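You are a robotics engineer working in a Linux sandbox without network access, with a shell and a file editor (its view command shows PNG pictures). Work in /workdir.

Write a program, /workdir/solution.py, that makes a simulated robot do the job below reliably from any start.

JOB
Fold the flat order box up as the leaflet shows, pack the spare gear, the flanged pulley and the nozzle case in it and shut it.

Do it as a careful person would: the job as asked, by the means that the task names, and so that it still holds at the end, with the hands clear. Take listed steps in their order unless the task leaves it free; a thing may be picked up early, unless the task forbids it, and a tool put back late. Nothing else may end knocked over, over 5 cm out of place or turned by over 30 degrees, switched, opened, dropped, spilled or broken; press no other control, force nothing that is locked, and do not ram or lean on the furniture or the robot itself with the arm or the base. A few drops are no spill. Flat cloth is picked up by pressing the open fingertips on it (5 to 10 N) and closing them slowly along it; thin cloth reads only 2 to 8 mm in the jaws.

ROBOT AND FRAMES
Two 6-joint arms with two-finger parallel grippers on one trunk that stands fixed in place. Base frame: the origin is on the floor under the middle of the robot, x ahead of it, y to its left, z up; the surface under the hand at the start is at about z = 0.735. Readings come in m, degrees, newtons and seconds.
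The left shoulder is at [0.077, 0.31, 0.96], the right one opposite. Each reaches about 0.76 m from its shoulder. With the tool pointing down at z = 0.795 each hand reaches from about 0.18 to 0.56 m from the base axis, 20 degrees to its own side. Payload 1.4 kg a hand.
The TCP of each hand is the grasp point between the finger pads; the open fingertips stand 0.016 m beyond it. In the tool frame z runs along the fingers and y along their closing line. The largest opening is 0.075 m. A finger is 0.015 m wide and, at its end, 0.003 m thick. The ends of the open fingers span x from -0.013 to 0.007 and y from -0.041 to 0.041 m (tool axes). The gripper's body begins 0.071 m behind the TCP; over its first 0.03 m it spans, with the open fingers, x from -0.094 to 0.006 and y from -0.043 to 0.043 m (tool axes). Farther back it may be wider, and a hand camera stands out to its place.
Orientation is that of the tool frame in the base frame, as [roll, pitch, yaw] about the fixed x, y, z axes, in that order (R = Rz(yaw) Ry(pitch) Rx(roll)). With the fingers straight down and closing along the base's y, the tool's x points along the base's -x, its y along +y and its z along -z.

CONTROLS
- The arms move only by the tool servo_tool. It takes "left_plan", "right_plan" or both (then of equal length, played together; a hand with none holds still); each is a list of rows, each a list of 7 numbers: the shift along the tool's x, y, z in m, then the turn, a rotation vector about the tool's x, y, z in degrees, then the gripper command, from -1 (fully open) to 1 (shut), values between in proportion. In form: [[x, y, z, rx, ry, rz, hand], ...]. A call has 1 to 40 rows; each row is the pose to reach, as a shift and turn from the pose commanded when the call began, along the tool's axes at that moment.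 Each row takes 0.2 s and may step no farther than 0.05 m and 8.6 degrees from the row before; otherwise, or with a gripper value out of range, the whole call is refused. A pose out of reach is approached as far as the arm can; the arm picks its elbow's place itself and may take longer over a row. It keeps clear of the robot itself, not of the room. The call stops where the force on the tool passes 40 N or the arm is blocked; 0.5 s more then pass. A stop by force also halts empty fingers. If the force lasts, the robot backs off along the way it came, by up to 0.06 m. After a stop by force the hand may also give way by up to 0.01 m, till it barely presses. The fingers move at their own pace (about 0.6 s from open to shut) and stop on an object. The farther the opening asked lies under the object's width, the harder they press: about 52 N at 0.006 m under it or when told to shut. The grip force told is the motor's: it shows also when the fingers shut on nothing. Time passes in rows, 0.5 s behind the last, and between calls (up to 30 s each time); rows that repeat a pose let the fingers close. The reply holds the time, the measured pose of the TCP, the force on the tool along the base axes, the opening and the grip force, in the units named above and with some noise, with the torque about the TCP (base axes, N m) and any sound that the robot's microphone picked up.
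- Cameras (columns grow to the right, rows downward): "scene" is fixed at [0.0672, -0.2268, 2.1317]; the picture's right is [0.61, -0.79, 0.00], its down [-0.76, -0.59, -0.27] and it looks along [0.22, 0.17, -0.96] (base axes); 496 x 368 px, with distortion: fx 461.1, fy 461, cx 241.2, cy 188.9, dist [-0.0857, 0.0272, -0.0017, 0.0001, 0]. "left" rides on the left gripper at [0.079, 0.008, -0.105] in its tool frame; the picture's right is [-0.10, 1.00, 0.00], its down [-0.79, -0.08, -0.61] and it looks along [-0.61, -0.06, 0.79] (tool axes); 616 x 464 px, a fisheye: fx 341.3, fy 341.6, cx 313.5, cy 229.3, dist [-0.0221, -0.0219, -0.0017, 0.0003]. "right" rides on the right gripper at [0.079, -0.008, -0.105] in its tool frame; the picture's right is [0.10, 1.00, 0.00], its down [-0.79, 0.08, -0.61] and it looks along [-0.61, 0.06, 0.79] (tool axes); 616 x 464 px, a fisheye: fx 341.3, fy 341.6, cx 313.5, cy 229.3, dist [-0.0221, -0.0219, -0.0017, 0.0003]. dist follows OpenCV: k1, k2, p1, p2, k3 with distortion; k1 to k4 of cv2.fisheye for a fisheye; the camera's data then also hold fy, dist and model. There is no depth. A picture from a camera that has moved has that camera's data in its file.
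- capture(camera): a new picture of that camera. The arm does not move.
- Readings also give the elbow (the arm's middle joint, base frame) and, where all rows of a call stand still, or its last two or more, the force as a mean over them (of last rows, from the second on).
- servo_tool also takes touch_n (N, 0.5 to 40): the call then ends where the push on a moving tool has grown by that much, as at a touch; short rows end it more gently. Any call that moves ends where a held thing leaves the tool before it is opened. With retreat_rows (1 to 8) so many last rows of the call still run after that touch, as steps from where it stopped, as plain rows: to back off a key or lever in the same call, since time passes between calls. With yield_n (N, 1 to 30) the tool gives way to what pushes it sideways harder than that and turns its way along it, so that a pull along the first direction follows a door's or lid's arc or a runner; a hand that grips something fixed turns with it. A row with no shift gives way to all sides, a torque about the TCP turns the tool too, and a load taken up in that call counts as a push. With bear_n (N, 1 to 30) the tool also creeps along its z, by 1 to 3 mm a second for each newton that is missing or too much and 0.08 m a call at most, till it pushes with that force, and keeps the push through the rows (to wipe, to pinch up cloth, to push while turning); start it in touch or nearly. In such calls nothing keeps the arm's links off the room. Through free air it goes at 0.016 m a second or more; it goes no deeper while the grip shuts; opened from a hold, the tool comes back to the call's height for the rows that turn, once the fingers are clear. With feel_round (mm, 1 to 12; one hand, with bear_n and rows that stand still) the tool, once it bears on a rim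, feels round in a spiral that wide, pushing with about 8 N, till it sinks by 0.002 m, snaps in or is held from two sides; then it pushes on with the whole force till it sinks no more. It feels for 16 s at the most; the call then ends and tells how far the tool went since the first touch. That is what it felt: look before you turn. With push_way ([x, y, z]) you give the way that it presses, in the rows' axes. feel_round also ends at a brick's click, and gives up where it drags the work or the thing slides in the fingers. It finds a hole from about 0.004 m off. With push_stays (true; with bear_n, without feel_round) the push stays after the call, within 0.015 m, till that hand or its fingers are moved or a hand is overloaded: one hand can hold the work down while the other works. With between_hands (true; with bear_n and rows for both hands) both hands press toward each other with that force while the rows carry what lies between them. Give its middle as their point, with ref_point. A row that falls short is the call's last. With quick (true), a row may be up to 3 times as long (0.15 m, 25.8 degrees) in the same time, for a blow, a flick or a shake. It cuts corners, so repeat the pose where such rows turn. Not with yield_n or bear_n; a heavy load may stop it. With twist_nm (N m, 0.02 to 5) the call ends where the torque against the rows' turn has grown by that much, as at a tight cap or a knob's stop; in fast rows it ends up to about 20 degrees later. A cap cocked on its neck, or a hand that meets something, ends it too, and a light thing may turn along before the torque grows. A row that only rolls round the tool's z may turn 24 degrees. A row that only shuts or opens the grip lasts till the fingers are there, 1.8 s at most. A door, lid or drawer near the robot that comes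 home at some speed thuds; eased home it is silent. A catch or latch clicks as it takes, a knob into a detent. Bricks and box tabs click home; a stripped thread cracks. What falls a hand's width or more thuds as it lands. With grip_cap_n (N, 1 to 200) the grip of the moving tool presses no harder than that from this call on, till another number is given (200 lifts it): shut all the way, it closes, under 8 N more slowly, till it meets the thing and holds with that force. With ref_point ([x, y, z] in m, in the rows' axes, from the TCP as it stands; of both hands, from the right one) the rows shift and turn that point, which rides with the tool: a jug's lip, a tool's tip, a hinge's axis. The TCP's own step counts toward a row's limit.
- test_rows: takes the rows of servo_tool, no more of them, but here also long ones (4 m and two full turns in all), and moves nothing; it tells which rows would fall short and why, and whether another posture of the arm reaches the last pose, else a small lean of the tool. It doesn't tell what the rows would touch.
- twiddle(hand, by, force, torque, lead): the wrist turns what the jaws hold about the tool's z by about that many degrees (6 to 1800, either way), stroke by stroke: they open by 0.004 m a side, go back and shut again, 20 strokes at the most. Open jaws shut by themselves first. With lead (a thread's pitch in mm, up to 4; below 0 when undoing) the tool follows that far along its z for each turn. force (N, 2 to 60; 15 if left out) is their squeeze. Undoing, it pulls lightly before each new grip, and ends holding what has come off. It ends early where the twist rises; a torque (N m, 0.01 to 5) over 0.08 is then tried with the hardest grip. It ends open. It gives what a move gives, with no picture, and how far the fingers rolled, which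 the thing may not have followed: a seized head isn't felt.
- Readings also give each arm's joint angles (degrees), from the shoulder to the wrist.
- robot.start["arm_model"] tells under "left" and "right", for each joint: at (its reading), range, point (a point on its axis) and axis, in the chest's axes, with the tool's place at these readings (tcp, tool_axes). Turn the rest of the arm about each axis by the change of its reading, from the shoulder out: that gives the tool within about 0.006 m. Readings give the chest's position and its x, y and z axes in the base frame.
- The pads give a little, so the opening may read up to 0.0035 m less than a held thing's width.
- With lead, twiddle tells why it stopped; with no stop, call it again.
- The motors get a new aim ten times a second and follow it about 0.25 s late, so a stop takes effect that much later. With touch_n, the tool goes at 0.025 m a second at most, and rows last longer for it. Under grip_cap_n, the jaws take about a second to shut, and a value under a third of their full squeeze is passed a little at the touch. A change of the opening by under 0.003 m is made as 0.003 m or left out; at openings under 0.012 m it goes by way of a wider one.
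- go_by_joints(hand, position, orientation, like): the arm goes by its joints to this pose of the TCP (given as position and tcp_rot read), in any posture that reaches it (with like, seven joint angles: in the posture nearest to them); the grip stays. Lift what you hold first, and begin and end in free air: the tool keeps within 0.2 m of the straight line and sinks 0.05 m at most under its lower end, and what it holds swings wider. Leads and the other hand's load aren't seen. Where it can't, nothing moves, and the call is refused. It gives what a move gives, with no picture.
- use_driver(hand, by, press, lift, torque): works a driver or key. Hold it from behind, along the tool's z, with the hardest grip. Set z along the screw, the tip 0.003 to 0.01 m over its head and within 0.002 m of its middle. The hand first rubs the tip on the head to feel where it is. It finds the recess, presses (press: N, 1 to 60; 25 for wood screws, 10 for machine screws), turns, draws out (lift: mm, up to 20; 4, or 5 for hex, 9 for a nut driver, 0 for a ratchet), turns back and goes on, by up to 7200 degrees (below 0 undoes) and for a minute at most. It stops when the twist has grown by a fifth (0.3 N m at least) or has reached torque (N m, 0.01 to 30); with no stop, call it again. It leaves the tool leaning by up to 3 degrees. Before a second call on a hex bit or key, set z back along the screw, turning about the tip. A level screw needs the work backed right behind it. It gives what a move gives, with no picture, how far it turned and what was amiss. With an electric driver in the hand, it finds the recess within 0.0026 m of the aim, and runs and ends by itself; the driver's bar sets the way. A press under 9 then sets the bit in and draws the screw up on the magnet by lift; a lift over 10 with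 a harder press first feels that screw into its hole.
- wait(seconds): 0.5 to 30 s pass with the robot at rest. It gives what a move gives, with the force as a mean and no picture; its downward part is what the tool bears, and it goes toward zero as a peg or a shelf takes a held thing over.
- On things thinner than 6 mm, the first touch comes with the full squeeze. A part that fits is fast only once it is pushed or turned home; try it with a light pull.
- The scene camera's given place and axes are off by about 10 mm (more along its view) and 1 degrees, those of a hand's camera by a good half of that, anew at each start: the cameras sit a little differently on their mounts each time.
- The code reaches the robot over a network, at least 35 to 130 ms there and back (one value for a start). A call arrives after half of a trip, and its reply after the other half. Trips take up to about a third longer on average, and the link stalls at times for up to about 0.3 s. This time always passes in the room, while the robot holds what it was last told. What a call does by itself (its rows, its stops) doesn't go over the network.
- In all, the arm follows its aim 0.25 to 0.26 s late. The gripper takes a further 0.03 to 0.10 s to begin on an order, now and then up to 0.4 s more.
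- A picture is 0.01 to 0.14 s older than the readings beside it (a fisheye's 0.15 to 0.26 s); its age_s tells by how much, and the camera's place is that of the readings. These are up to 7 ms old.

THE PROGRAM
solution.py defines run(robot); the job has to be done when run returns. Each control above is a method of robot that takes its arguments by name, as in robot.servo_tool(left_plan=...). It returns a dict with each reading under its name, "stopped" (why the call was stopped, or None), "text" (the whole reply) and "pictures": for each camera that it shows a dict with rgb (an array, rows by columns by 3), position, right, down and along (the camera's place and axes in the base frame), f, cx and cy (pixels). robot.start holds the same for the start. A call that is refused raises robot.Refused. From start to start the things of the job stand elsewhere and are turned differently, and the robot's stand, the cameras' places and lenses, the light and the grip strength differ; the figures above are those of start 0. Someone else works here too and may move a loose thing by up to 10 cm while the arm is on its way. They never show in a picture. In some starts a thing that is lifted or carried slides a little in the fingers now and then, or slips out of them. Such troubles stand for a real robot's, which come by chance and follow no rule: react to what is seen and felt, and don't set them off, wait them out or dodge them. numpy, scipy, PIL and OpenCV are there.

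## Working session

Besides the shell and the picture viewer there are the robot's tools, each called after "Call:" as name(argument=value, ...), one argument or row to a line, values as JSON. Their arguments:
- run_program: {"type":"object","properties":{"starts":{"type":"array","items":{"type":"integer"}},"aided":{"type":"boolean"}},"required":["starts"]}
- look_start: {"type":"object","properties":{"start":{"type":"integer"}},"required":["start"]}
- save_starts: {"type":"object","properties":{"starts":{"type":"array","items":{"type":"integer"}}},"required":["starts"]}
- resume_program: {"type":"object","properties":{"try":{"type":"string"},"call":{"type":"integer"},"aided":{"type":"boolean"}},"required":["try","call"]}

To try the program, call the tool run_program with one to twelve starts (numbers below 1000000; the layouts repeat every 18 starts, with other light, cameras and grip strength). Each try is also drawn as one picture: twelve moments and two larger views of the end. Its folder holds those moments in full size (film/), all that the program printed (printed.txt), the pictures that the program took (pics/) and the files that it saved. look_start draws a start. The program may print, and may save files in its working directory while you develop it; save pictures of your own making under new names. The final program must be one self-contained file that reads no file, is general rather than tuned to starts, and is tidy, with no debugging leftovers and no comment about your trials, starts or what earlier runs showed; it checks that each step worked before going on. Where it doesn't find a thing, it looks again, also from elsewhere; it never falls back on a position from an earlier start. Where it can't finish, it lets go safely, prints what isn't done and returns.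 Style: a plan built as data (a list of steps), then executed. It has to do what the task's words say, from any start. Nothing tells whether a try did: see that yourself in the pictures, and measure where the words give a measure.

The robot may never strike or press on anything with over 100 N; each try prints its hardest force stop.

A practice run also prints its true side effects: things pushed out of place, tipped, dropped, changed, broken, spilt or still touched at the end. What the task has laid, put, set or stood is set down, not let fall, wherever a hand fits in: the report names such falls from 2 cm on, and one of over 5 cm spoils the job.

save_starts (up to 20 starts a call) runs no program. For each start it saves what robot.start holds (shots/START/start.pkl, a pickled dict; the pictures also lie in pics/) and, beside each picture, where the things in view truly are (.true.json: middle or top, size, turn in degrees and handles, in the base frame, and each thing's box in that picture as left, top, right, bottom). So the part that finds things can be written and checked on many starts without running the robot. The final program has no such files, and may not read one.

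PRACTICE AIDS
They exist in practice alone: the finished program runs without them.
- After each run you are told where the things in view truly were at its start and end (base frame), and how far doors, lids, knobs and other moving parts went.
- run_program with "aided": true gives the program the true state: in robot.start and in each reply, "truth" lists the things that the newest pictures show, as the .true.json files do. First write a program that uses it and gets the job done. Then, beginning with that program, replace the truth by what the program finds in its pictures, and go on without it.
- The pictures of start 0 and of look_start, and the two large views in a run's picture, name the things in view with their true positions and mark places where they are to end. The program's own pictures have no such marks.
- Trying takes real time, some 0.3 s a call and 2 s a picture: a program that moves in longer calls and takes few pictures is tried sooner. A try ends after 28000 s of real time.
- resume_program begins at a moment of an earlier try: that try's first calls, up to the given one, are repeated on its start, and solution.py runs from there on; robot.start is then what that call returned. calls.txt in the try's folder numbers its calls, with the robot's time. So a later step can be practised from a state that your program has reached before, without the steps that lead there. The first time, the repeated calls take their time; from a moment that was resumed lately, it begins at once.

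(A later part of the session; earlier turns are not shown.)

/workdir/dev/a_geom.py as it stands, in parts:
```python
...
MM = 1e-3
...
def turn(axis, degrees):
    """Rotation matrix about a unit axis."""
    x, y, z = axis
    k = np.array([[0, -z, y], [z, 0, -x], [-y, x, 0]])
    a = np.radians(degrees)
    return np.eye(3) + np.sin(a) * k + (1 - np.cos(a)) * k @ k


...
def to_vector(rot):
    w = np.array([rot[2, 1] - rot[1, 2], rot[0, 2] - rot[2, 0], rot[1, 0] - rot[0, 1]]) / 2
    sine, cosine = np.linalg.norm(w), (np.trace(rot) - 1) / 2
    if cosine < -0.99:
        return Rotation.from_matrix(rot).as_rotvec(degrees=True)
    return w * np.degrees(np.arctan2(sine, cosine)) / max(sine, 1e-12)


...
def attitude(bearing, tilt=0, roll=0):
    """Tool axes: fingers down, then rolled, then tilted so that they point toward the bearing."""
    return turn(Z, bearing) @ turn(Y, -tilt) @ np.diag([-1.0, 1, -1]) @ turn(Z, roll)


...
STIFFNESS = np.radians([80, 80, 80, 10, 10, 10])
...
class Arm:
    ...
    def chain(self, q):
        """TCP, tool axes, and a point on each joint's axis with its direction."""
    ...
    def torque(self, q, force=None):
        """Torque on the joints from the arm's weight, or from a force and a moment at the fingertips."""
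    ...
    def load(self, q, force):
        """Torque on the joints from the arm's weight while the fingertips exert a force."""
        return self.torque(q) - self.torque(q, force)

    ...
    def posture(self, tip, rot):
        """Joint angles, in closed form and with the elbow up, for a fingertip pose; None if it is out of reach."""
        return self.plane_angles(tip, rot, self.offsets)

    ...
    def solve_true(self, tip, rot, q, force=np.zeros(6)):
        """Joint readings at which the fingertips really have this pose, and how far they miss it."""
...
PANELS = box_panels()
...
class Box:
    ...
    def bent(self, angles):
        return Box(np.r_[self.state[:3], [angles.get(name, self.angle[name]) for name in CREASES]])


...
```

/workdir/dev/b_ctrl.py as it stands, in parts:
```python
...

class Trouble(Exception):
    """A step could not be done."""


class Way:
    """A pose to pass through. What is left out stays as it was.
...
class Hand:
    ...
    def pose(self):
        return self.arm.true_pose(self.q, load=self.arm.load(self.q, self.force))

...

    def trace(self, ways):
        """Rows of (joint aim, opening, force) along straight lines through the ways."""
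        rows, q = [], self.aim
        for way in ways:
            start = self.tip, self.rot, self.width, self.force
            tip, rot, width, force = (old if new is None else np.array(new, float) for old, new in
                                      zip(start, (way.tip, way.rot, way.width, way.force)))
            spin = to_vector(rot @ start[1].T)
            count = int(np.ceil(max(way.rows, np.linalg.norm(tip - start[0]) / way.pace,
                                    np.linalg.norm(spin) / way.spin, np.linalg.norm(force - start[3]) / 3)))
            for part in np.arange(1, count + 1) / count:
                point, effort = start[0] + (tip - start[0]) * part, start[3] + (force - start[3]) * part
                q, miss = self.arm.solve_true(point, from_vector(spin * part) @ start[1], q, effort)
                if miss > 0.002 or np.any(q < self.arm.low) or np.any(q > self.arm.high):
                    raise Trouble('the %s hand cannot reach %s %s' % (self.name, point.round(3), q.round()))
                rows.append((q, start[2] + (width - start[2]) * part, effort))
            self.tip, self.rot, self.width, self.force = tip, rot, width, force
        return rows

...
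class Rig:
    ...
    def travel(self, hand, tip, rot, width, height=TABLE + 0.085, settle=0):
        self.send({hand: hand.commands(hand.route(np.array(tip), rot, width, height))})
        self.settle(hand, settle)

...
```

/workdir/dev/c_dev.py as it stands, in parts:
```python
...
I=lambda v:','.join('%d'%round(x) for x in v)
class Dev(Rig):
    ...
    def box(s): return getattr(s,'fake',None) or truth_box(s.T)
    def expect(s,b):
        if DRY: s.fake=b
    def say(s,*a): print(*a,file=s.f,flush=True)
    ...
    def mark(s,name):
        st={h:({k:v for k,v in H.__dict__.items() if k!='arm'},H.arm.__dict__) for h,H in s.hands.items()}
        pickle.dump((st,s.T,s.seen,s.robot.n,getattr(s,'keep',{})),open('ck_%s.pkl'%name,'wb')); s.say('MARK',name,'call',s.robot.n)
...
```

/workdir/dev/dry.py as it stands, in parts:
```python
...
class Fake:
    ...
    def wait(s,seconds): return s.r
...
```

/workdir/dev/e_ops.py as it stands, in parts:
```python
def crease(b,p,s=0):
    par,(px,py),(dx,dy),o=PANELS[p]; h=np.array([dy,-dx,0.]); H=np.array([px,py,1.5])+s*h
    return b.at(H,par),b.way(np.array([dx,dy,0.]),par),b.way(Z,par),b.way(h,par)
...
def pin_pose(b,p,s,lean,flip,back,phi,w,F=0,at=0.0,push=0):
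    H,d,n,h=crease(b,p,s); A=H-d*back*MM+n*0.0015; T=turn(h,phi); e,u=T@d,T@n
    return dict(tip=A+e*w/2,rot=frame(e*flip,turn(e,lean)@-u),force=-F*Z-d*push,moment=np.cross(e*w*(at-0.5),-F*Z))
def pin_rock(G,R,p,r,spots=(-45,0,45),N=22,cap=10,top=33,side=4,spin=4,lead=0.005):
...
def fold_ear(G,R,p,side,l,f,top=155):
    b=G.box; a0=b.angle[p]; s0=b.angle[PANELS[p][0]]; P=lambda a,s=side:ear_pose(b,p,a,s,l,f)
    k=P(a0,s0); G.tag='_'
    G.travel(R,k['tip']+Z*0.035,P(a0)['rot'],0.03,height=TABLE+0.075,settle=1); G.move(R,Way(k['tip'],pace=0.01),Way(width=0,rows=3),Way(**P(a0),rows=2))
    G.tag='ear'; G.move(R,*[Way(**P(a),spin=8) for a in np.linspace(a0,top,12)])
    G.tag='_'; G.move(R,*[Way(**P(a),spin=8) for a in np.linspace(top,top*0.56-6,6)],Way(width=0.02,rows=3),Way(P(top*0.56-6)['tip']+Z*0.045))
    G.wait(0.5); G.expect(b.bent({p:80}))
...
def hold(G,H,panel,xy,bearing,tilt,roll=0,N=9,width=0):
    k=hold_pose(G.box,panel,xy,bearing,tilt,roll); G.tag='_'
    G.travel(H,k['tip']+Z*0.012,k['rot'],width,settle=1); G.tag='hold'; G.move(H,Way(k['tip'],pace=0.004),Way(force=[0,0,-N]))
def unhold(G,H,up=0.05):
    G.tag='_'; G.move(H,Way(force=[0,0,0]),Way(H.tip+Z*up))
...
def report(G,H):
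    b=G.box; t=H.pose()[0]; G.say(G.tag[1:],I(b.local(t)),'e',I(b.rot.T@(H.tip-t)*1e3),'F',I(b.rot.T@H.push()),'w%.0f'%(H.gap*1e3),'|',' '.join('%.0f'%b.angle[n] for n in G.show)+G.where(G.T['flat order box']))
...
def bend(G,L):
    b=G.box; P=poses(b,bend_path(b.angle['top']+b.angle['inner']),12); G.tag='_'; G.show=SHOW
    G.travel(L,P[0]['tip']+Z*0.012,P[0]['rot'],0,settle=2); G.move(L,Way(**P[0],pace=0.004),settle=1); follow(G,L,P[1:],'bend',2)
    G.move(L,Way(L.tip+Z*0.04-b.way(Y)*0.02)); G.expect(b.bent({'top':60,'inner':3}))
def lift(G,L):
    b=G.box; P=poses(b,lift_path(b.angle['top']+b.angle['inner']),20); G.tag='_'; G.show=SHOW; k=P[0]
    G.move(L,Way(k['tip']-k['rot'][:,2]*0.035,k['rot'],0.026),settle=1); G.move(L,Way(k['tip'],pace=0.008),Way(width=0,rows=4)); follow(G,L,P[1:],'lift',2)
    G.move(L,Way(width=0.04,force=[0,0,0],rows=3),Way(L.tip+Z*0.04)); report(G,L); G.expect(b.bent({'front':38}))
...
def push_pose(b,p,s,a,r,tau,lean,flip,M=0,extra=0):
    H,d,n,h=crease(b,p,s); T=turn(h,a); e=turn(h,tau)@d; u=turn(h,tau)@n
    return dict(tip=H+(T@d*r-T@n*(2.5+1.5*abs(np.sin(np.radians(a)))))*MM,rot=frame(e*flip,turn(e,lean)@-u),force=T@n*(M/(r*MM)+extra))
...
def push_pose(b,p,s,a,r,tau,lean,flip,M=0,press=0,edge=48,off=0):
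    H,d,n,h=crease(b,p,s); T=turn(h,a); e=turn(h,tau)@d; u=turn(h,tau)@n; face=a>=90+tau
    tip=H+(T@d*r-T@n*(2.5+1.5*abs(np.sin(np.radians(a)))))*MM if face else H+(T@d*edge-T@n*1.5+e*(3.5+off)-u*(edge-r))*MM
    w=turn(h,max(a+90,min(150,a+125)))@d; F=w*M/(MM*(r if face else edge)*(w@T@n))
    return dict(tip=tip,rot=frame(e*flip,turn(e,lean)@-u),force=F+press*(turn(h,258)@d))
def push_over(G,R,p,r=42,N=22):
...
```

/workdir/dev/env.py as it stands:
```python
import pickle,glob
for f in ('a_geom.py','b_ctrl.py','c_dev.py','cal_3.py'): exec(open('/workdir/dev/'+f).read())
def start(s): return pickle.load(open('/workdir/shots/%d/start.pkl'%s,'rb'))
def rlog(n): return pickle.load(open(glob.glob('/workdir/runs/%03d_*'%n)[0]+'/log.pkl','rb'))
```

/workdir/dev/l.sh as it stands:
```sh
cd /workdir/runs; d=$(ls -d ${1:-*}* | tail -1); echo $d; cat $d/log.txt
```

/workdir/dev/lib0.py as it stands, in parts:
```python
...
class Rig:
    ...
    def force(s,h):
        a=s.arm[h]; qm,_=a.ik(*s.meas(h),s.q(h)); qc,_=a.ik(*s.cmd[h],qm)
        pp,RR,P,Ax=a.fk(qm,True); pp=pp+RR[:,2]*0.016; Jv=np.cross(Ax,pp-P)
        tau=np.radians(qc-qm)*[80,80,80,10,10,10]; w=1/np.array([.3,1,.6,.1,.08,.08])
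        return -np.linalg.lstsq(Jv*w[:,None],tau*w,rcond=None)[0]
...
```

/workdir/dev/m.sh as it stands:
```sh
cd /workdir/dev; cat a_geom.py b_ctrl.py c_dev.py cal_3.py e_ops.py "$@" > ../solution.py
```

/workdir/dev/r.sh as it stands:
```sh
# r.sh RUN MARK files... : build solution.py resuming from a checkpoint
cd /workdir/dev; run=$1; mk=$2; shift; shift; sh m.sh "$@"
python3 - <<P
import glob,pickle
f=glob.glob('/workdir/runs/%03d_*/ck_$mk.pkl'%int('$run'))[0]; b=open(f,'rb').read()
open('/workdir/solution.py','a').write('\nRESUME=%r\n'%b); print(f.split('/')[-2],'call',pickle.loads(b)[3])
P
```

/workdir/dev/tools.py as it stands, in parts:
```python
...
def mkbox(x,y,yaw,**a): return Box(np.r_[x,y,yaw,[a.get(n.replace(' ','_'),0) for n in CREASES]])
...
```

Call:
run_program(
  starts=[3],
  aided=true,
)

```text
start 3: the program ran to its end; ended at 101 s after 37 calls; force stops 0; side effects: order box is still touched; order box front is still touched; picture: runs/049_start3/film.png
truly, at the start (base frame, m): flat order box middle [0.489, -0.182, 0.736], turned 177.0 degrees; spare gear middle [0.403, 0.12, 0.754], turned -78.0 degrees; flat order box inside top [0.489, -0.184, 0.738], turned 177.0 degrees; flanged pulley middle [0.484, 0.138, 0.754], turned -78.0 degrees; nozzle case middle [0.565, 0.156, 0.754], turned -74.0 degrees; flat order box right side middle [0.373, -0.176, 0.736], turned to 0.0 degrees (shut 90.0, open 0.0); flat order box right front ear middle [0.379, -0.074, 0.736], turned to -0.0 degrees (shut 90.0, open 0.0); flat order box right back ear middle [0.368, -0.276, 0.736], turned to 0.0 degrees (shut 90.0, open 0.0); flat order box front wall middle [0.494, -0.082, 0.736], turned to -0.0 degrees (shut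 90.0, open 0.0); flat order box wall top middle [0.496, -0.054, 0.736], turned to -0.0 degrees (shut 90.0, open 0.0); flat order box inner wall middle [0.497, -0.028, 0.736], turned to 0.0 degrees (shut 90.0, open 0.0); flat order box back wall middle [0.483, -0.283, 0.736], turned to -0.0 degrees (shut 90.0, open 0.0); flat order box right lid wing middle [0.373, -0.376, 0.736], turned to 0.0 degrees (shut 90.0, open 0.0); flat order box lid middle [0.478, -0.378, 0.736], turned to 0.0 degrees (shut 90.0, open 0.0); flat order box left side middle [0.604, -0.189, 0.736], turned to 0.0 degrees (shut 90.0, open 0.0); flat order box left front ear middle [0.61, -0.087, 0.736], turned to -0.0 degrees (shut 90.0, open 0.0)
truly, at the end (base frame, m): flat order box middle [0.403, -0.158, 0.737], turned -165.0 degrees; spare gear middle [0.403, 0.12, 0.754], turned -78.0 degrees; flat order box inside top [0.404, -0.159, 0.738], turned -165.0 degrees; flanged pulley middle [0.484, 0.138, 0.754], turned -78.0 degrees; nozzle case middle [0.565, 0.156, 0.754], turned -74.0 degrees; flat order box wall top middle [0.371, -0.034, 0.737], turned to 0.7 degrees (shut 90.0, open 0.0); flat order box front wall middle [0.378, -0.06, 0.737], turned to -0.0 degrees (shut 90.0, open 0.0); flat order box left side middle [0.514, -0.129, 0.744], turned to 18.4 degrees (shut 90.0, open 0.0); flat order box inner wall middle [0.364, -0.008, 0.737], turned to 0.4 degrees (shut 90.0, open 0.0); flat order box right front ear middle [0.272, -0.086, 0.753], turned to -0.0 degrees (shut 90.0, open 0.0); flat order box left front ear middle [0.488, -0.03, 0.744], turned to 0.3 degrees (shut 90.0, open 0.0); flat order box left back ear middle [0.539, -0.226, 0.744], turned to 0.7 degrees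 (shut 90.0, open 0.0); flat order box back wall middle [0.429, -0.255, 0.737], turned to 0.0 degrees (shut 90.0, open 0.0); flat order box right side middle [0.298, -0.185, 0.753], turned to 44.7 degrees (shut 90.0, open 0.0); flat order box left lid wing middle [0.555, -0.324, 0.737], turned to 0.2 degrees (shut 90.0, open 0.0); order board middle [0.479, 0.137, 0.74], turned -78.0 degrees
truly, parts that move: flat order box right side turns from 90 (shut) to 0 (open) degrees: 0 at the start, 0 to 78.7 on the way, 44.7 at the end; flat order box right front ear turns from 90 (shut) to 0 (open) degrees: -0 at the start, -0 to -0 on the way, -0 at the end; flat order box right back ear turns from 90 (shut) to 0 (open) degrees: 0 at the start, 0 to 0.3 on the way, 0.2 at the end; flat order box front wall turns from 90 (shut) to 0 (open) degrees: -0 at the start, -0.1 to 0.4 on the way, -0 at the end; flat order box wall top turns from 90 (shut) to 0 (open) degrees: -0 at the start, -0 to 0.7 on the way, 0.7 at the end; flat order box inner wall turns from 90 (shut) to 0 (open) degrees: 0 at the start, 0 to 0.4 on the way, 0.4 at the end; flat order box back wall turns from 90 (shut) to 0 (open) degrees: -0 at the start, -0.3 to 0.7 on the way, 0 at the end; flat order box right lid wing turns from 90 (shut) to 0 (open) degrees: 0 at the start, 0 to 0.1 on the way, 0 at the end
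```

```bash
cd /workdir; sh dev/l.sh | grep -v "^shut\|^grip\|^rel" | cut -c1-170
```

```text
049_start3
snap scene  @489,-182,736 177 t0
#pin right side 15.310233335195221 -45 0 -1
rock r 100,45,23 e -5,0,-2 F -4.9,0.2,-13.9 w60 rs=50
wait rs=21
#pin right side 15.11129187209842 -45 0 -1
rock r 95,47,21 e -5,-1,-1 F -4.9,0.1,-13.7 w52 rs=75 @450,-179,736 178 t0
wait rs=35
#fetch 14.1 0 -15 -1 56.8
in r 115,1,17 e 0,-1,0 F -0.7,0.4,-1.4 w28 rs=35
pinch r 106,0,25 e 1,-3,-2 F -0.2,0.1,-1.8 w3 rs=55 @451,-180,737 179 t0
carry r 98,-1,30 e 2,-3,-3 F 0.3,-0.1,-2.1 w3 rs=78 @405,-159,738 195 t1
carry r 98,-1,29 e 2,-2,-2 F 0.5,-0.2,-3.2 w3 rs=78 @404,-158,737 195 t1
carry r 98,-1,29 e 2,-2,-2 F 0.7,-0.3,-4.1 w3 rs=78
hold l 6,-102,8 e -2,-2,-4 F -0.6,0.5,-16.1 w0 rs=79 @403,-157,737 195 t0
hold r 102,-3,64 e -4,1,3 F 0.7,-1.3,4.1 w60 rs=45
wait rs=45
MARK a call 29
#pin left side 25.0 0 0 1
rock r -102,-3,23 e 0,0,0 F 0.0,0.0,0.0 w54 rs=45 ls=18 @403,-158,737 195 t0
   !! ['stopped in row 10 (right hand): the arm was blocked; the commanded pose is now the measured one']
TROUBLE a move was stopped: stopped in row 10 (right hand): the arm was blocked; the commanded pose is now the measured one
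snap scene rs=45 ls=18
```

```bash
cd /workdir; cat > dev/s1.py <<'E'
exec(open('/workdir/dev/tools.py').read())
import glob,pickle
rows=[]
for f in sorted(glob.glob('/workdir/runs/0[2-4]*/log.pkl')):
    for l in pickle.load(open(f,'rb')):
        if l[0]=='snap' or len(l)<6: continue
        A=ARMS[l[1]]; a,b=A.chain(l[3]),A.chain(l[4]); rows.append((np.linalg.norm(a[0]-b[0])*1e3,np.linalg.norm(to_vector(a[1].T@b[1])),f[14:17],l[0],I(l[3]-l[4])))
for k in(0,1):
    rows.sort(key=lambda r:-r[k]); print([('%d'%r[0],'%d'%r[1],*r[2:]) for r in rows[:5]])
b=mkbox(403,-158,195); A=ARMS['right']
for a in(0,8,16,25,33):
    N=22-7*max(0,a/33*1.5-0.5); k=pin_pose(b,'left side',0,0,1,21,a,0.068-a*0.0003,N,push=4); q=A.posture(k['tip'],k['rot']); d=A.torque(q,np.r_[k['force'],k['moment']])/STIFFNESS
    c,e=A.chain(q),A.chain(q+d); print(a,I(d),'%d mm'%(np.linalg.norm(c[0]-e[0])*1e3),'%d deg'%np.linalg.norm(to_vector(c[1].T@e[1])))
E
python3 dev/s1.py; grep -h "blocked" runs/0*/log.txt | cut -c1-110 | sort | uniq -c
```

```text
[('111', '20', '049', 'hold', '0,6,2,12,8,-3'), ('103', '19', '046', 'hold', '0,5,2,11,8,-2'), ('102', '12', '048', '_', '0,8,4,-1,6,0'), ('97', '16', '038', '_', '0,5,2,9,5,-2'), ('97', '15', '032', 'rock', '1,6,4,1,-12,4')]
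[('111', '20', '049', 'hold', '0,6,2,12,8,-3'), ('103', '19', '046', 'hold', '0,5,2,11,8,-2'), ('90', '16', '030', '_', '0,6,4,6,5,0'), ('97', '16', '038', '_', '0,5,2,9,5,-2'), ('87', '16', '030', '_', '0,6,4,6,5,0')]
0 0,7,4,2,6,-1 96 mm 14 deg
8 0,7,5,6,5,-2 114 mm 18 deg
16 0,7,5,10,5,-2 127 mm 22 deg
25 0,6,4,14,3,-3 134 mm 24 deg
33 0,5,4,15,3,-3 133 mm 24 deg
      1    !! ['stopped in row 10 (right hand): the arm was blocked (hand on something outside); the commanded pose is
      1    !! ['stopped in row 10 (right hand): the arm was blocked; the commanded pose is now the measured one']
      1    !! ['stopped in row 4 (left hand): the arm was blocked (hand on something outside); the commanded pose is n
      1 TROUBLE a move was stopped: stopped in row 10 (right hand): the arm was blocked (hand on something outside); t
      1 TROUBLE a move was stopped: stopped in row 10 (right hand): the arm was blocked; the commanded pose is now the
      1 TROUBLE a move was stopped: stopped in row 4 (left hand): the arm was blocked (hand on something outside); the
```

```bash
cd /workdir; python3 - <<'E'
s=open('dev/b_ctrl.py').read()
s=s.replace("                q, miss = self.arm.solve_true(point,","                effort = effort * min(1, MOST_LEAD / self.lead(q, effort))\n                q, miss = self.arm.solve_true(point,")
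s=s.replace("    def trace(self, ways):",'''    def lead(self, q, force):
        """How far the command has to lie beyond the hand for it to exert a force."""
        ahead = self.arm.chain(q + self.arm.torque(q, force) / STIFFNESS)[0]
        return np.linalg.norm(ahead - self.arm.chain(q)[0]) + 1e-9

    def trace(self, ways):''')
s=s.replace("class Trouble(","MOST_LEAD = 0.102\n\n\nclass Trouble(")
open('dev/b_ctrl.py','w').write(s)
E
cat > dev/p9.py <<'E'
def prog(G,L,R):
    G.wait(0.5)
    pin_rock(G,R,'left side',48,spots=(0,-25,25)); G.wait(0.5); G.mark('b')
    push_over(G,R,'left side'); push_over(G,R,'right side');  G.wait(0.5); G.mark('d')
E
sh dev/r.sh 49 a p9.py; python3 dev/dry.py | tail -18
```

```text
049_start3 call 29
dry run: calls 22
#pin left side 25.0 0 0 1
#push 16.938649086303265 0 0 0 1
#push 20.0 0 -10 0 -1
```

Call:
resume_program(
  try="049_start3",
  call=29,
  aided=true,
)

```text
start 3: the program ran to its end; ended at 103 s after 9 calls; force stops 0; side effects: order box is still touched; order box front is still touched; picture: runs/050_start3/film.png
truly, at the start (base frame, m): flat order box middle [0.489, -0.182, 0.736], turned 177.0 degrees; spare gear middle [0.403, 0.12, 0.754], turned -78.0 degrees; flat order box inside top [0.489, -0.184, 0.738], turned 177.0 degrees; flanged pulley middle [0.484, 0.138, 0.754], turned -78.0 degrees; nozzle case middle [0.565, 0.156, 0.754], turned -74.0 degrees; flat order box right side middle [0.373, -0.176, 0.736], turned to 0.0 degrees (shut 90.0, open 0.0); flat order box right front ear middle [0.379, -0.074, 0.736], turned to -0.0 degrees (shut 90.0, open 0.0); flat order box right back ear middle [0.368, -0.276, 0.736], turned to 0.0 degrees (shut 90.0, open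 0.0); flat order box front wall middle [0.494, -0.082, 0.736], turned to -0.0 degrees (shut 90.0, open 0.0); flat order box wall top middle [0.496, -0.054, 0.736], turned to -0.0 degrees (shut 90.0, open 0.0); flat order box inner wall middle [0.497, -0.028, 0.736], turned to 0.0 degrees (shut 90.0, open 0.0); flat order box back wall middle [0.483, -0.283, 0.736], turned to -0.0 degrees (shut 90.0, open 0.0); flat order box right lid wing middle [0.373, -0.376, 0.736], turned to 0.0 degrees (shut 90.0, open 0.0); flat order box lid middle [0.478, -0.378, 0.736], turned to 0.0 degrees (shut 90.0, open 0.0); flat order box left side middle [0.604, -0.189, 0.736], turned to 0.0 degrees (shut 90.0, open 0.0); flat order box left front ear middle [0.61, -0.087, 0.736], turned to -0.0 degrees (shut 90.0, open 0.0)
truly, at the end (base frame, m): flat order box middle [0.403, -0.157, 0.737], turned -166.0 degrees; spare gear middle [0.403, 0.12, 0.754], turned -78.0 degrees; flat order box inside top [0.403, -0.159, 0.738], turned -166.0 degrees; flanged pulley middle [0.484, 0.138, 0.754], turned -78.0 degrees; nozzle case middle [0.565, 0.156, 0.754], turned -74.0 degrees; flat order box front wall middle [0.378, -0.06, 0.736], turned to -0.0 degrees (shut 90.0, open 0.0); flat order box wall top middle [0.371, -0.033, 0.737], turned to 0.7 degrees (shut 90.0, open 0.0); flat order box left side middle [0.514, -0.129, 0.743], turned to 15.4 degrees (shut 90.0, open 0.0); flat order box inner wall middle [0.365, -0.007, 0.737], turned to 0.4 degrees (shut 90.0, open 0.0); flat order box right front ear middle [0.272, -0.085, 0.753], turned to -0.0 degrees (shut 90.0, open 0.0); flat order box left front ear middle [0.489, -0.03, 0.743], turned to 0.3 degrees (shut 90.0, open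 0.0); flat order box left back ear middle [0.539, -0.226, 0.743], turned to 0.7 degrees (shut 90.0, open 0.0); flat order box back wall middle [0.428, -0.255, 0.737], turned to 0.0 degrees (shut 90.0, open 0.0); flat order box right side middle [0.298, -0.184, 0.753], turned to 44.6 degrees (shut 90.0, open 0.0); flat order box left lid wing middle [0.554, -0.324, 0.737], turned to 0.2 degrees (shut 90.0, open 0.0); order board middle [0.479, 0.137, 0.74], turned -78.0 degrees
truly, parts that move: flat order box right side turns from 90 (shut) to 0 (open) degrees: 0 at the start, 0 to 78.7 on the way, 44.6 at the end; flat order box right front ear turns from 90 (shut) to 0 (open) degrees: -0 at the start, -0 to -0 on the way, -0 at the end; flat order box right back ear turns from 90 (shut) to 0 (open) degrees: 0 at the start, 0 to 0.3 on the way, 0.2 at the end; flat order box front wall turns from 90 (shut) to 0 (open) degrees: -0 at the start, -0.1 to 0.4 on the way, -0 at the end; flat order box wall top turns from 90 (shut) to 0 (open) degrees: -0 at the start, -0 to 0.7 on the way, 0.7 at the end; flat order box inner wall turns from 90 (shut) to 0 (open) degrees: 0 at the start, 0 to 0.4 on the way, 0.4 at the end; flat order box back wall turns from 90 (shut) to 0 (open) degrees: -0 at the start, -0.3 to 0.7 on the way, 0 at the end; flat order box right lid wing turns from 90 (shut) to 0 (open) degrees: 0 at the start, 0 to 0.1 on the way, 0 at the end
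```

```bash
cd /workdir; sh dev/l.sh | grep -v "^shut\|^grip\|^rel" | cut -c1-170
```

```text
050_start3
wait rs=45 @403,-157,737 195 t0
#pin left side 25.0 0 0 1
rock r -103,-2,24 e 0,0,0 F 0.0,0.0,0.0 w56 rs=45 ls=15 @403,-157,737 194 t0
   !! ['stopped in row 10 (right hand): the arm was blocked; the commanded pose is now the measured one']
TROUBLE a move was stopped: stopped in row 10 (right hand): the arm was blocked; the commanded pose is now the measured one
snap scene rs=45 ls=15
```

```bash
cd /workdir; cat > dev/p9.py <<'E'
def prog(G,L,R):
    G.wait(0.5); old=G.move
    def move(H,*W,**k):
        if G.tag!='rock': return old(H,*W,**k)
        for w in W:
            old(H,w,**k); a,b=H.arm.chain(H.sent),H.arm.chain(H.q); G.say('    lag',I((a[0]-b[0])*1e3),'%.0f mm %.0f deg'%(np.linalg.norm(a[0]-b[0])*1e3,np.linalg.norm(to_vector(a[1].T@b[1]))),I(H.sent-H.q),G.reply['right_ft_force'])
    G.move=move
    pin_rock(G,R,'left side',48,spots=(0,-25,25)); G.wait(0.5); G.mark('b')
    push_over(G,R,'left side'); push_over(G,R,'right side');  G.wait(0.5); G.mark('d')
E
sh dev/r.sh 49 a p9.py
```

```text
049_start3 call 29
```

Call:
resume_program(
  try="049_start3",
  call=29,
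  aided=true,
)

```text
start 3: the program ran to its end; ended at 109 s after 16 calls; force stops 0; side effects: order box is still touched; order box front is still touched; picture: runs/051_start3/film.png
truly, at the start (base frame, m): flat order box middle [0.489, -0.182, 0.736], turned 177.0 degrees; spare gear middle [0.403, 0.12, 0.754], turned -78.0 degrees; flat order box inside top [0.489, -0.184, 0.738], turned 177.0 degrees; flanged pulley middle [0.484, 0.138, 0.754], turned -78.0 degrees; nozzle case middle [0.565, 0.156, 0.754], turned -74.0 degrees; flat order box right side middle [0.373, -0.176, 0.736], turned to 0.0 degrees (shut 90.0, open 0.0); flat order box right front ear middle [0.379, -0.074, 0.736], turned to -0.0 degrees (shut 90.0, open 0.0); flat order box right back ear middle [0.368, -0.276, 0.736], turned to 0.0 degrees (shut 90.0, open 0.0); flat order box front wall middle [0.494, -0.082, 0.736], turned to -0.0 degrees (shut 90.0, open 0.0); flat order box wall top middle [0.496, -0.054, 0.736], turned to -0.0 degrees (shut 90.0, open 0.0); flat order box inner wall middle [0.497, -0.028, 0.736], turned to 0.0 degrees (shut 90.0, open 0.0); flat order box back wall middle [0.483, -0.283, 0.736], turned to -0.0 degrees (shut 90.0, open 0.0); flat order box right lid wing middle [0.373, -0.376, 0.736], turned to 0.0 degrees (shut 90.0, open 0.0); flat order box lid middle [0.478, -0.378, 0.736], turned to 0.0 degrees (shut 90.0, open 0.0); flat order box left side middle [0.604, -0.189, 0.736], turned to 0.0 degrees (shut 90.0, open 0.0); flat order box left front ear middle [0.61, -0.087, 0.736], turned to -0.0 degrees (shut 90.0, open 0.0)
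truly, at the end (base frame, m): flat order box middle [0.403, -0.158, 0.737], turned -165.0 degrees; spare gear middle [0.403, 0.12, 0.754], turned -78.0 degrees; flat order box inside top [0.403, -0.159, 0.738], turned -165.0 degrees; flanged pulley middle [0.484, 0.138, 0.754], turned -78.0 degrees; nozzle case middle [0.565, 0.156, 0.754], turned -74.0 degrees; flat order box front wall middle [0.378, -0.06, 0.737], turned to -0.0 degrees (shut 90.0, open 0.0); flat order box wall top middle [0.371, -0.034, 0.737], turned to 0.7 degrees (shut 90.0, open 0.0); flat order box left side middle [0.514, -0.129, 0.744], turned to 17.3 degrees (shut 90.0, open 0.0); flat order box inner wall middle [0.364, -0.008, 0.737], turned to 0.4 degrees (shut 90.0, open 0.0); flat order box right front ear middle [0.272, -0.086, 0.753], turned to -0.0 degrees (shut 90.0, open 0.0); flat order box left front ear middle [0.488, -0.03, 0.744], turned to 0.3 degrees (shut 90.0, open 0.0); flat order box left back ear middle [0.539, -0.226, 0.744], turned to 0.7 degrees (shut 90.0, open 0.0); flat order box back wall middle [0.428, -0.255, 0.737], turned to 0.0 degrees (shut 90.0, open 0.0); flat order box right side middle [0.298, -0.185, 0.753], turned to 44.7 degrees (shut 90.0, open 0.0); flat order box left lid wing middle [0.555, -0.324, 0.737], turned to 0.2 degrees (shut 90.0, open 0.0); order board middle [0.479, 0.137, 0.74], turned -78.0 degrees
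truly, parts that move: flat order box right side turns from 90 (shut) to 0 (open) degrees: 0 at the start, 0 to 44.8 on the way, 44.7 at the end; flat order box right front ear turns from 90 (shut) to 0 (open) degrees: -0 at the start, -0 to -0 on the way, -0 at the end; flat order box right back ear turns from 90 (shut) to 0 (open) degrees: 0 at the start, 0 to 0.2 on the way, 0.2 at the end; flat order box front wall turns from 90 (shut) to 0 (open) degrees: -0 at the start, -0.1 to 0.1 on the way, -0 at the end; flat order box wall top turns from 90 (shut) to 0 (open) degrees: -0 at the start, -0 to 0.7 on the way, 0.7 at the end; flat order box inner wall turns from 90 (shut) to 0 (open) degrees: 0 at the start, 0 to 0.4 on the way, 0.4 at the end; flat order box back wall turns from 90 (shut) to 0 (open) degrees: -0 at the start, -0.3 to 0.1 on the way, 0 at the end; flat order box right lid wing turns from 90 (shut) to 0 (open) degrees: 0 at the start, 0 to 0 on the way, 0 at the end
```

```bash
cd /workdir; sh dev/l.sh | grep -v "^shut\|^grip\|^rel" | cut -c1-170
```

```text
051_start3
wait rs=45 @403,-157,737 195 t0
#pin left side 25.0 0 0 1
rock r -107,-1,5 e 3,1,-2 F 3.8,0.4,-22.0 w66 rs=45 ls=4
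    lag -61,-36,-69 99 mm 15 deg 0,7,4,2,6,-1 [6.2, 1.6, 21.7]
rock r -107,0,8 e 3,0,-2 F 3.7,0.0,-23.0 w66 rs=45 ls=10
    lag -73,-37,-68 107 mm 17 deg 0,7,5,4,6,-1 [7.0, 1.9, 21.0]
rock r -107,-2,11 e 4,1,-3 F 3.7,0.3,-21.5 w66 rs=45 ls=15
    lag -80,-40,-67 111 mm 19 deg 0,7,5,6,6,-1 [6.0, 1.0, 20.2]
rock r -107,-2,14 e 4,1,-4 F 3.4,0.2,-20.0 w65 rs=45 ls=21
    lag -83,-38,-64 112 mm 19 deg 0,6,5,8,5,-1 [5.1, 2.4, 18.3]
rock r -107,-2,17 e 5,2,-4 F 3.3,0.2,-18.2 w64 rs=45 ls=27
    lag -85,-37,-62 111 mm 19 deg 0,5,4,9,5,-2 [6.0, 2.0, 17.2]
rock r -106,-2,19 e 5,1,-5 F 2.8,-0.1,-17.1 w64 rs=45 ls=32
    lag -86,-35,-61 111 mm 19 deg 0,5,4,9,4,-2 [5.7, 2.1, 14.7]
rock r -105,-3,22 e 5,1,-5 F 3.0,0.0,-15.3 w63 rs=45 ls=38 @404,-158,736 195 t0
    lag -85,-33,-61 110 mm 20 deg 0,4,4,11,3,-2 [4.9, 1.9, 12.3]
rock r -103,-2,22 e 0,0,0 F 0.0,0.0,0.0 w58 rs=45 ls=17 @403,-158,737 195 t0
   !! ['stopped in row 1 (right hand): the arm was blocked; the commanded pose is now the measured one']
TROUBLE a move was stopped: stopped in row 1 (right hand): the arm was blocked; the commanded pose is now the measured one
snap scene rs=45 ls=17
```

```bash
cd /workdir; python3 - <<'E'
s=open('dev/b_ctrl.py').read()
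s=s.replace("effort = effort * min(1, MOST_LEAD / self.lead(q, effort))","effort = effort / max(1, *self.lead(q, effort) / MOST_LEAD)")
s=s.replace('''to exert a force."""
        ahead = self.arm.chain(q + self.arm.torque(q, force) / STIFFNESS)[0]
        return np.linalg.norm(ahead - self.arm.chain(q)[0]) + 1e-9''','''to exert a force, in m and in degrees."""
        here, ahead = self.arm.chain(q), self.arm.chain(q + self.arm.torque(q, force) / STIFFNESS)
        return np.linalg.norm([ahead[0] - here[0], to_vector(ahead[1] @ here[1].T)], axis=1)''').replace("MOST_LEAD = 0.102","MOST_LEAD = 0.105, 15.5")
open('dev/b_ctrl.py','w').write(s)
E
cat > dev/p9.py <<'E'
def prog(G,L,R):
    G.wait(0.5)
    pin_rock(G,R,'left side',48,spots=(0,-25,25)); G.wait(0.5); G.mark('b')
    push_over(G,R,'left side'); push_over(G,R,'right side');  G.wait(0.5); G.mark('d')
E
sh dev/r.sh 49 a p9.py
```

```text
049_start3 call 29
```

Call:
resume_program(
  try="049_start3",
  call=29,
  aided=true,
)

```text
start 3: the program ran to its end; ended at 138 s after 25 calls; force stops 0; side effects: order box front is still touched; picture: runs/052_start3/film.png
truly, at the start (base frame, m): flat order box middle [0.489, -0.182, 0.736], turned 177.0 degrees; spare gear middle [0.403, 0.12, 0.754], turned -78.0 degrees; flat order box inside top [0.489, -0.184, 0.738], turned 177.0 degrees; flanged pulley middle [0.484, 0.138, 0.754], turned -78.0 degrees; nozzle case middle [0.565, 0.156, 0.754], turned -74.0 degrees; flat order box right side middle [0.373, -0.176, 0.736], turned to 0.0 degrees (shut 90.0, open 0.0); flat order box right front ear middle [0.379, -0.074, 0.736], turned to -0.0 degrees (shut 90.0, open 0.0); flat order box right back ear middle [0.368, -0.276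, 0.736], turned to 0.0 degrees (shut 90.0, open 0.0); flat order box front wall middle [0.494, -0.082, 0.736], turned to -0.0 degrees (shut 90.0, open 0.0); flat order box wall top middle [0.496, -0.054, 0.736], turned to -0.0 degrees (shut 90.0, open 0.0); flat order box inner wall middle [0.497, -0.028, 0.736], turned to 0.0 degrees (shut 90.0, open 0.0); flat order box back wall middle [0.483, -0.283, 0.736], turned to -0.0 degrees (shut 90.0, open 0.0); flat order box right lid wing middle [0.373, -0.376, 0.736], turned to 0.0 degrees (shut 90.0, open 0.0); flat order box lid middle [0.478, -0.378, 0.736], turned to 0.0 degrees (shut 90.0, open 0.0); flat order box left side middle [0.604, -0.189, 0.736], turned to 0.0 degrees (shut 90.0, open 0.0); flat order box left front ear middle [0.61, -0.087, 0.736], turned to -0.0 degrees (shut 90.0, open 0.0)
truly, at the end (base frame, m): flat order box middle [0.404, -0.158, 0.737], turned -165.0 degrees; spare gear middle [0.403, 0.12, 0.754], turned -78.0 degrees; flat order box inside top [0.404, -0.16, 0.738], turned -165.0 degrees; flanged pulley middle [0.484, 0.138, 0.754], turned -78.0 degrees; nozzle case middle [0.565, 0.156, 0.754], turned -74.0 degrees; flat order box wall top middle [0.371, -0.034, 0.736], turned to 0.7 degrees (shut 90.0, open 0.0); flat order box front wall middle [0.378, -0.061, 0.736], turned to -0.0 degrees (shut 90.0, open 0.0); flat order box inner wall middle [0.364, -0.008, 0.737], turned to 0.4 degrees (shut 90.0, open 0.0); flat order box right side middle [0.31, -0.183, 0.76], turned to 78.2 degrees (shut 90.0, open 0.0); flat order box right front ear middle [0.283, -0.084, 0.76], turned to -2.1 degrees (shut 90.0, open 0.0); flat order box left front ear middle [0.489, -0.03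, 0.742], turned to 0.3 degrees (shut 90.0, open 0.0); flat order box right back ear middle [0.335, -0.28, 0.76], turned to -2.3 degrees (shut 90.0, open 0.0); flat order box left side middle [0.515, -0.129, 0.742], turned to 13.7 degrees (shut 90.0, open 0.0); flat order box back wall middle [0.429, -0.255, 0.737], turned to -0.0 degrees (shut 90.0, open 0.0); order board middle [0.479, 0.137, 0.74], turned -78.0 degrees; flat order box right lid wing middle [0.352, -0.378, 0.737], turned to 0.0 degrees (shut 90.0, open 0.0)
truly, parts that move: flat order box right side turns from 90 (shut) to 0 (open) degrees: 0 at the start, 0 to 142.8 on the way, 78.2 at the end; flat order box right front ear turns from 90 (shut) to 0 (open) degrees: -0 at the start, -10.8 to -0 on the way, -2.1 at the end; flat order box right back ear turns from 90 (shut) to 0 (open) degrees: 0 at the start, -10.6 to 0.2 on the way, -2.3 at the end; flat order box front wall turns from 90 (shut) to 0 (open) degrees: -0 at the start, -0.1 to 0.8 on the way, -0 at the end; flat order box wall top turns from 90 (shut) to 0 (open) degrees: -0 at the start, -0 to 0.7 on the way, 0.7 at the end; flat order box inner wall turns from 90 (shut) to 0 (open) degrees: 0 at the start, 0 to 0.4 on the way, 0.4 at the end; flat order box back wall turns from 90 (shut) to 0 (open) degrees: -0 at the start, -1.1 to 0.1 on the way, -0 at the end; flat order box right lid wing turns from 90 (shut) to 0 (open) degrees: 0 at the start, 0 to 0 on the way, 0 at the end
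```

```bash
cd /workdir; sh dev/l.sh | grep -v "^shut\|^grip\|^rel" | cut -c1-170
```

```text
052_start3
wait rs=45 @403,-157,737 195 t0
#pin left side 25.0 0 0 1
rock r -102,-1,27 e 5,1,-7 F 1.4,-0.4,-12.5 w56 rs=45 ls=13
wait rs=45 ls=13
MARK b call 39
#push 16.0 0 10 0 1
push37 -136,-1,19 e 0,0,3 F 4,0,3 w0 | 45 31 -0 0 @404,-158,738 195 t1
push100 -60,-1,39 e -29,0,5 F 0,0,-1 w0 | 45 14 -0 0 @403,-158,737 195 t0
push138 -39,1,20 e -25,-2,12 F 0,0,-1 w0 | 45 14 -0 0
push138 -18,7,8 e -41,-8,19 F 2,0,-10 w0 | 45 14 -0 0 @403,-158,736 195 t0
push138 -108,0,80 e -3,-1,2 F 1,0,2 w0 | 45 14 -0 0
#push 20.0 0 -10 0 -1
push68 115,0,35 e -3,0,1 F -2,0,0 w0 | 66 14 -0 0 @403,-158,737 195 t0
push100 92,0,41 e -3,0,2 F -3,1,3 w0 | 98 14 -0 0 @404,-158,738 195 t1
push138 70,0,31 e -6,-1,1 F -3,0,-2 w0 | 133 14 -0 0 @404,-158,736 195 t0
push138 65,0,27 e -6,0,0 F -6,0,-23 w0 | 143 14 -11 0
push138 111,0,80 e -2,0,1 F 1,1,3 w0 | 78 14 -2 0 @404,-158,737 195 t0
wait rs=78 rfe=-2 rbe=-2 ls=14
MARK d call 54
```

```bash
cd /workdir; cat >> dev/e_ops.py <<'E'
def press_home(G,R,p,r=42,N=24,drop=6.5):
    b=G.box; a0=b.angle[p]; G.show=('right side','left side','right front ear','left front ear'); s,tau,lean,flip=0,0,0,1
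    P=lambda a,r=r,**k:push_pose(b,p,s,a,r,0,lean,flip,0.14*np.clip((a-a0)/(15+a0*0.6),0,1),**k)
    k=P(a0,39,off=8); G.tag='_'; G.travel(R,k['tip'],k['rot'],0,settle=1)
    G.tag='_over'; G.move(R,*[Way(**P(a),pace=0.008) for a in (95,110,125,138)],Way(**P(142,press=7),rows=2)); report(G,R); t0=R.pose()[0]; n=turn(crease(b,p)[3],145)@Z
    for i in range(14):
        G.tag='_press'; G.move(R,Way(**P(150,press=N-3),rows=3)); d=(R.pose()[0]-t0)@n/MM; G.say('   drop %.1f'%d); report(G,R)
        if d>drop: break
    G.move(R,*[Way(**dict(P(a),force=[0,0,0]),pace=0.012) for a in(138,120,100,80)],Way(P(75)['tip']+Z*0.04)); report(G,R); G.expect(b.bent({p:88}))
E
cat > dev/p9.py <<'E'
def prog(G,L,R):
    G.wait(0.5); G.move(L,Way(force=[0,0,-14])); press_home(G,R,'left side'); press_home(G,R,'right side',drop=4); G.mark('d'); unhold(G,L); G.wait(0.5)
    hold(G,L,'inner',(-60,-160),50,45)
    fold_ear(G,R,'right front ear',90,0,-1); fold_ear(G,R,'right back ear',90,0,1); fold_ear(G,R,'left back ear',95,-5,1,152)
    unhold(G,L); hold(G,L,'inner',(68,-160),75,48,45); fold_ear(G,R,'left front ear',93,-7,-1,152); unhold(G,L); G.mark('e')
E
sh dev/r.sh 46 fl p9.py; python3 dev/dry.py | tail; grep -n "pin_rock\|travel\|hold" runs/03[6]_start3/*.py 2>/dev/null | tail -5; grep -v "^ear\|^shut\|^grip\|^rel\|^_" runs/036_start3/log.txt | tail -8 | cut -c1-150; ls runs/036_start3
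```

```text
046_start3 call 74
dry run: calls 40
656:    G.wait(0.5); hold(G,L,'inner',(-60,-160),50,45,width=0)
658:    unhold(G,L); G.mark('e1'); hold(G,L,'inner',(68,-160),75,48,45); fold_ear(G,R,'left front ear',93,-7,-1,152); unhold(G,L)
659:    G.travel(L,[0.35,0.15,0.88],attitude(-30,20,0),0.0); G.wait(0.5)
660:    G.mark('e'); pin_rock(G,R,'top',53.2,spots=(-18,18)); G.wait(0.5); G.mark('f')
661:    G.expect(G.box.bent({'top':7,'inner':7})); hold(G,R,'floor',(0,38),-102,35,N=18,width=0); G.mark('g'); roll(G,L); unhold(G,R); G.mark('h'); G.snap('left')
wait rs=78 rfe=79 rbe=80 wt=9 ls=77 lfe=78 lbe=77
MARK f call 96
hold r -3,37,8 e 3,1,-2 F -0.3,-0.0,-19.7 w0 rs=78 rfe=79 rbe=80 wt=9 ls=77 lfe=78 lbe=77 @396,-152,736 192 t0
MARK g call 98
roll1 l -2,-183,9 e 0,0,0 F 0.0,0.0,0.0 w0 rs=78 rfe=79 rbe=80 wt=9 ls=77 lfe=78 lbe=77 @397,-155,736 192 t0
   !! ['stopped in row 2 (left hand): the force on the tool passed its limit at 40 N (the readings are from after the stop); the commanded pose is now
TROUBLE a move was stopped: stopped in row 2 (left hand): the force on the tool passed its limit at 40 N (the readings are from after the stop); the c
snap scene rs=78 rfe=79 rbe=80 wt=9 ls=77 lfe=78 lbe=77
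calls.txt
ck_e.pkl
ck_e1.pkl
ck_f.pkl
ck_g.pkl
film
film.png
log.pkl
log.txt
pics
printed.txt
solution.py
```

Call:
resume_program(
  try="046_start3",
  call=74,
  aided=true,
)

```text
start 3: the program ran to its end; ended at 289 s after 44 calls; force stops 0; side effects: order box inner is still touched; picture: runs/053_start3/film.png
truly, at the start (base frame, m): flat order box middle [0.489, -0.182, 0.736], turned 177.0 degrees; spare gear middle [0.403, 0.12, 0.754], turned -78.0 degrees; flat order box inside top [0.489, -0.184, 0.738], turned 177.0 degrees; flanged pulley middle [0.484, 0.138, 0.754], turned -78.0 degrees; nozzle case middle [0.565, 0.156, 0.754], turned -74.0 degrees; flat order box right side middle [0.373, -0.176, 0.736], turned to 0.0 degrees (shut 90.0, open 0.0); flat order box right front ear middle [0.379, -0.074, 0.736], turned to -0.0 degrees (shut 90.0, open 0.0); flat order box right back ear middle [0.368, -0.276, 0.736], turned to 0.0 degrees (shut 90.0, open 0.0); flat order box front wall middle [0.494, -0.082, 0.736], turned to -0.0 degrees (shut 90.0, open 0.0); flat order box wall top middle [0.496, -0.054, 0.736], turned to -0.0 degrees (shut 90.0, open 0.0); flat order box inner wall middle [0.497, -0.028, 0.736], turned to 0.0 degrees (shut 90.0, open 0.0); flat order box back wall middle [0.483, -0.283, 0.736], turned to -0.0 degrees (shut 90.0, open 0.0); flat order box right lid wing middle [0.373, -0.376, 0.736], turned to 0.0 degrees (shut 90.0, open 0.0); flat order box lid middle [0.478, -0.378, 0.736], turned to 0.0 degrees (shut 90.0, open 0.0); flat order box left side middle [0.604, -0.189, 0.736], turned to 0.0 degrees (shut 90.0, open 0.0); flat order box left front ear middle [0.61, -0.087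, 0.736], turned to -0.0 degrees (shut 90.0, open 0.0)
truly, at the end (base frame, m): flat order box middle [0.402, -0.154, 0.737], turned -165.0 degrees; spare gear middle [0.403, 0.12, 0.754], turned -78.0 degrees; flat order box inside top [0.403, -0.156, 0.738], turned -165.0 degrees; flanged pulley middle [0.484, 0.138, 0.754], turned -78.0 degrees; nozzle case middle [0.565, 0.156, 0.754], turned -74.0 degrees; flat order box right back ear middle [0.359, -0.246, 0.762], turned to 80.2 degrees (shut 90.0, open 0.0); flat order box inner wall middle [0.363, -0.004, 0.736], turned to 0.2 degrees (shut 90.0, open 0.0); flat order box wall top middle [0.37, -0.03, 0.736], turned to -0.2 degrees (shut 90.0, open 0.0); flat order box left front ear middle [0.481, -0.033, 0.762], turned to -35.5 degrees (shut 90.0, open 0.0); flat order box front wall middle [0.377, -0.057, 0.737], turned to 0.1 degrees (shut 90.0, open 0.0); flat order box back wall middle [0.428, -0.252, 0.737], turned to -0.2 degrees (shut 90.0, open 0.0); flat order box right side middle [0.313, -0.178, 0.761], turned to 88.3 degrees (shut 90.0, open 0.0); order board middle [0.479, 0.137, 0.74], turned -78.0 degrees; flat order box lid middle [0.452, -0.344, 0.737], turned to 0.0 degrees (shut 90.0, open 0.0); flat order box right front ear middle [0.321, -0.095, 0.761], turned to 79.9 degrees (shut 90.0, open 0.0); flat order box right lid wing middle [0.351, -0.374, 0.737], turned to 0.0 degrees (shut 90.0, open 0.0)
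truly, parts that move: flat order box right side turns from 90 (shut) to 0 (open) degrees: 0 at the start, 0 to 150.2 on the way, 88.3 at the end; flat order box right front ear turns from 90 (shut) to 0 (open) degrees: -0 at the start, -31.8 to 154.4 on the way, 79.9 at the end; flat order box right back ear turns from 90 (shut) to 0 (open) degrees: 0 at the start, -32.2 to 154.6 on the way, 80.2 at the end; flat order box front wall turns from 90 (shut) to 0 (open) degrees: -0 at the start, -1.3 to 1.1 on the way, 0.1 at the end; flat order box wall top turns from 90 (shut) to 0 (open) degrees: -0 at the start, -0.2 to 0.4 on the way, -0.2 at the end; flat order box inner wall turns from 90 (shut) to 0 (open) degrees: 0 at the start, 0 to 0.8 on the way, 0.2 at the end; flat order box back wall turns from 90 (shut) to 0 (open) degrees: -0 at the start, -0.9 to 0.3 on the way, -0.2 at the end; flat order box right lid wing turns from 90 (shut) to 0 (open) degrees: 0 at the start, 0 to 0 on the way, 0 at the end
```

```bash
cd /workdir; sh dev/l.sh | grep -v "^shut\|^grip\|^rel" | cut -c1-130
```

```text
053_start3
wait rs=84 rfe=-10 ls=79 lfe=-3 lbe=-3 @402,-154,736 195 t0
 l 6,-103,9 e -1,-3,-4 F -0.2,1.3,-13.9 w0 rs=84 rfe=-10 ls=79 lfe=-3 lbe=-3
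over -67,0,29 e 6,0,1 F 4,0,-10 w0 | 84 140 -10 -7
   drop -0.7
press -68,-1,29 e 11,1,-4 F 4,0,-17 w0 | 84 145 -10 -17
   drop 0.2
press -68,-1,28 e 11,1,-3 F 4,0,-16 w0 | 84 146 -10 -22
   drop 0.8
press -67,-1,28 e 11,1,-2 F 4,0,-16 w0 | 84 148 -10 -26
   drop 1.1
press -67,-1,27 e 11,1,-2 F 4,0,-16 w0 | 84 149 -10 -28
   drop 1.3
press -67,-1,27 e 10,1,-2 F 4,0,-16 w0 | 84 149 -10 -29
   drop 1.3
press -67,-1,27 e 10,1,-2 F 4,0,-16 w0 | 84 149 -10 -31
   drop 1.4
press -67,-1,27 e 11,1,-2 F 4,0,-15 w0 | 84 150 -10 -33
   drop 1.6
press -67,-1,27 e 11,1,-1 F 4,0,-15 w0 | 84 150 -10 -36
   drop 2.1
press -67,-1,26 e 10,1,-1 F 4,0,-15 w0 | 84 151 -10 -39
   drop 2.5
press -67,-1,26 e 10,1,-1 F 4,0,-15 w0 | 84 152 -10 -43
   drop 3.2
press -67,-1,25 e 10,1,0 F 4,0,-15 w0 | 84 154 -10 -48
   drop 4.5
press -66,-1,24 e 9,1,1 F 5,0,-15 w0 | 84 156 -10 -55
   drop 5.8
press -66,-1,23 e 9,1,2 F 5,0,-14 w0 | 84 159 -10 -64
   drop 6.8
press -65,-1,22 e 8,1,3 F 5,1,-14 w0 | 84 160 -10 -70
press -106,-1,76 e -3,1,6 F 0,1,3 w0 | 84 94 -10 -36
over 64,0,28 e -4,0,2 F -4,0,-9 w0 | 143 94 -14 -36
   drop 3.2
press 63,1,25 e -6,-1,0 F -7,0,-26 w0 | 148 94 -25 -36
   drop 4.4
press 62,1,24 e -5,-1,2 F -6,0,-25 w0 | 150 94 -32 -36
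press 110,0,80 e -1,0,1 F 0,0,4 w0 | 88 94 -15 -36
MARK d call 100
wait rs=88 rfe=-15 rbe=-15 ls=94 lfe=-36 @402,-154,737 195 t0
hold l -59,-159,10 e -1,-1,-4 F -0.3,0.5,-10.7 w0 rs=88 rfe=-15 rbe=-15 ls=94 lfe=-36
ear r 72,-32,33 e 1,0,0 F -0.2,0.5,0.9 w2 rs=90 rfe=154 rbe=-15 ls=94 lfe=-36 lbe=-36
wait rs=88 rfe=80 rbe=-15 ls=94 lfe=-36 lbe=-36
ear r 73,33,33 e 1,-1,-1 F -0.3,-0.3,-2.0 w2 rs=91 rfe=80 rbe=155 fw=1 ls=94 lfe=-36 @403,-154,738 195 t1
wait rs=88 rfe=80 rbe=80 lfe=-36 @402,-154,737 195 t0
TROUBLE the right hand cannot reach [ 0.5 -0.2  0.8] [  10.   45.   79.   53.   84. -122.]
snap scene rs=88 rfe=80 rbe=80 lfe=-36
```

```bash
cd /workdir; python3 - <<'E'
s=open('dev/e_ops.py').read()
s=s.replace("b=G.box; a0=b.angle[p]; s0=b.angle[PANELS[p][0]];","b=G.box; a0=max(-15,b.angle[p]); s0=b.angle[PANELS[p][0]];").replace("P(a0)['rot'],0.03,height","P(a0)['rot'],0.055,height")
open('dev/e_ops.py','w').write(s)
E
cat > dev/p9.py <<'E'
def prog(G,L,R):
    G.wait(0.5); unhold(G,L); G.wait(0.5)
    hold(G,L,'inner',(-60,-160),50,45)
    fold_ear(G,R,'right front ear',90,0,-1); fold_ear(G,R,'right back ear',90,0,1); fold_ear(G,R,'left back ear',93,-5,1,152)
    unhold(G,L); hold(G,L,'inner',(68,-160),75,48,45); fold_ear(G,R,'left front ear',93,-7,-1,152); unhold(G,L)
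    G.travel(L,[0.35,0.15,0.88],attitude(-30,20,0),0.0); G.wait(0.5)
    G.mark('e'); pin_rock(G,R,'top',53.2,spots=(-18,18)); G.wait(0.5); G.mark('f')
    G.expect(G.box.bent({'top':7,'inner':7})); hold(G,R,'floor',(0,38),-102,35,N=18,width=0); G.mark('g'); bend(G,L); G.mark('g1'); lift(G,L); G.mark('g2')
E
sh dev/r.sh 53 d p9.py; python3 dev/dry.py | tail
```

```text
053_start3 call 100
dry run: calls 23
TROUBLE the right hand cannot reach [ 0.5 -0.   0.8] [ 28.  45.  81.  46.  83. 123.]
```

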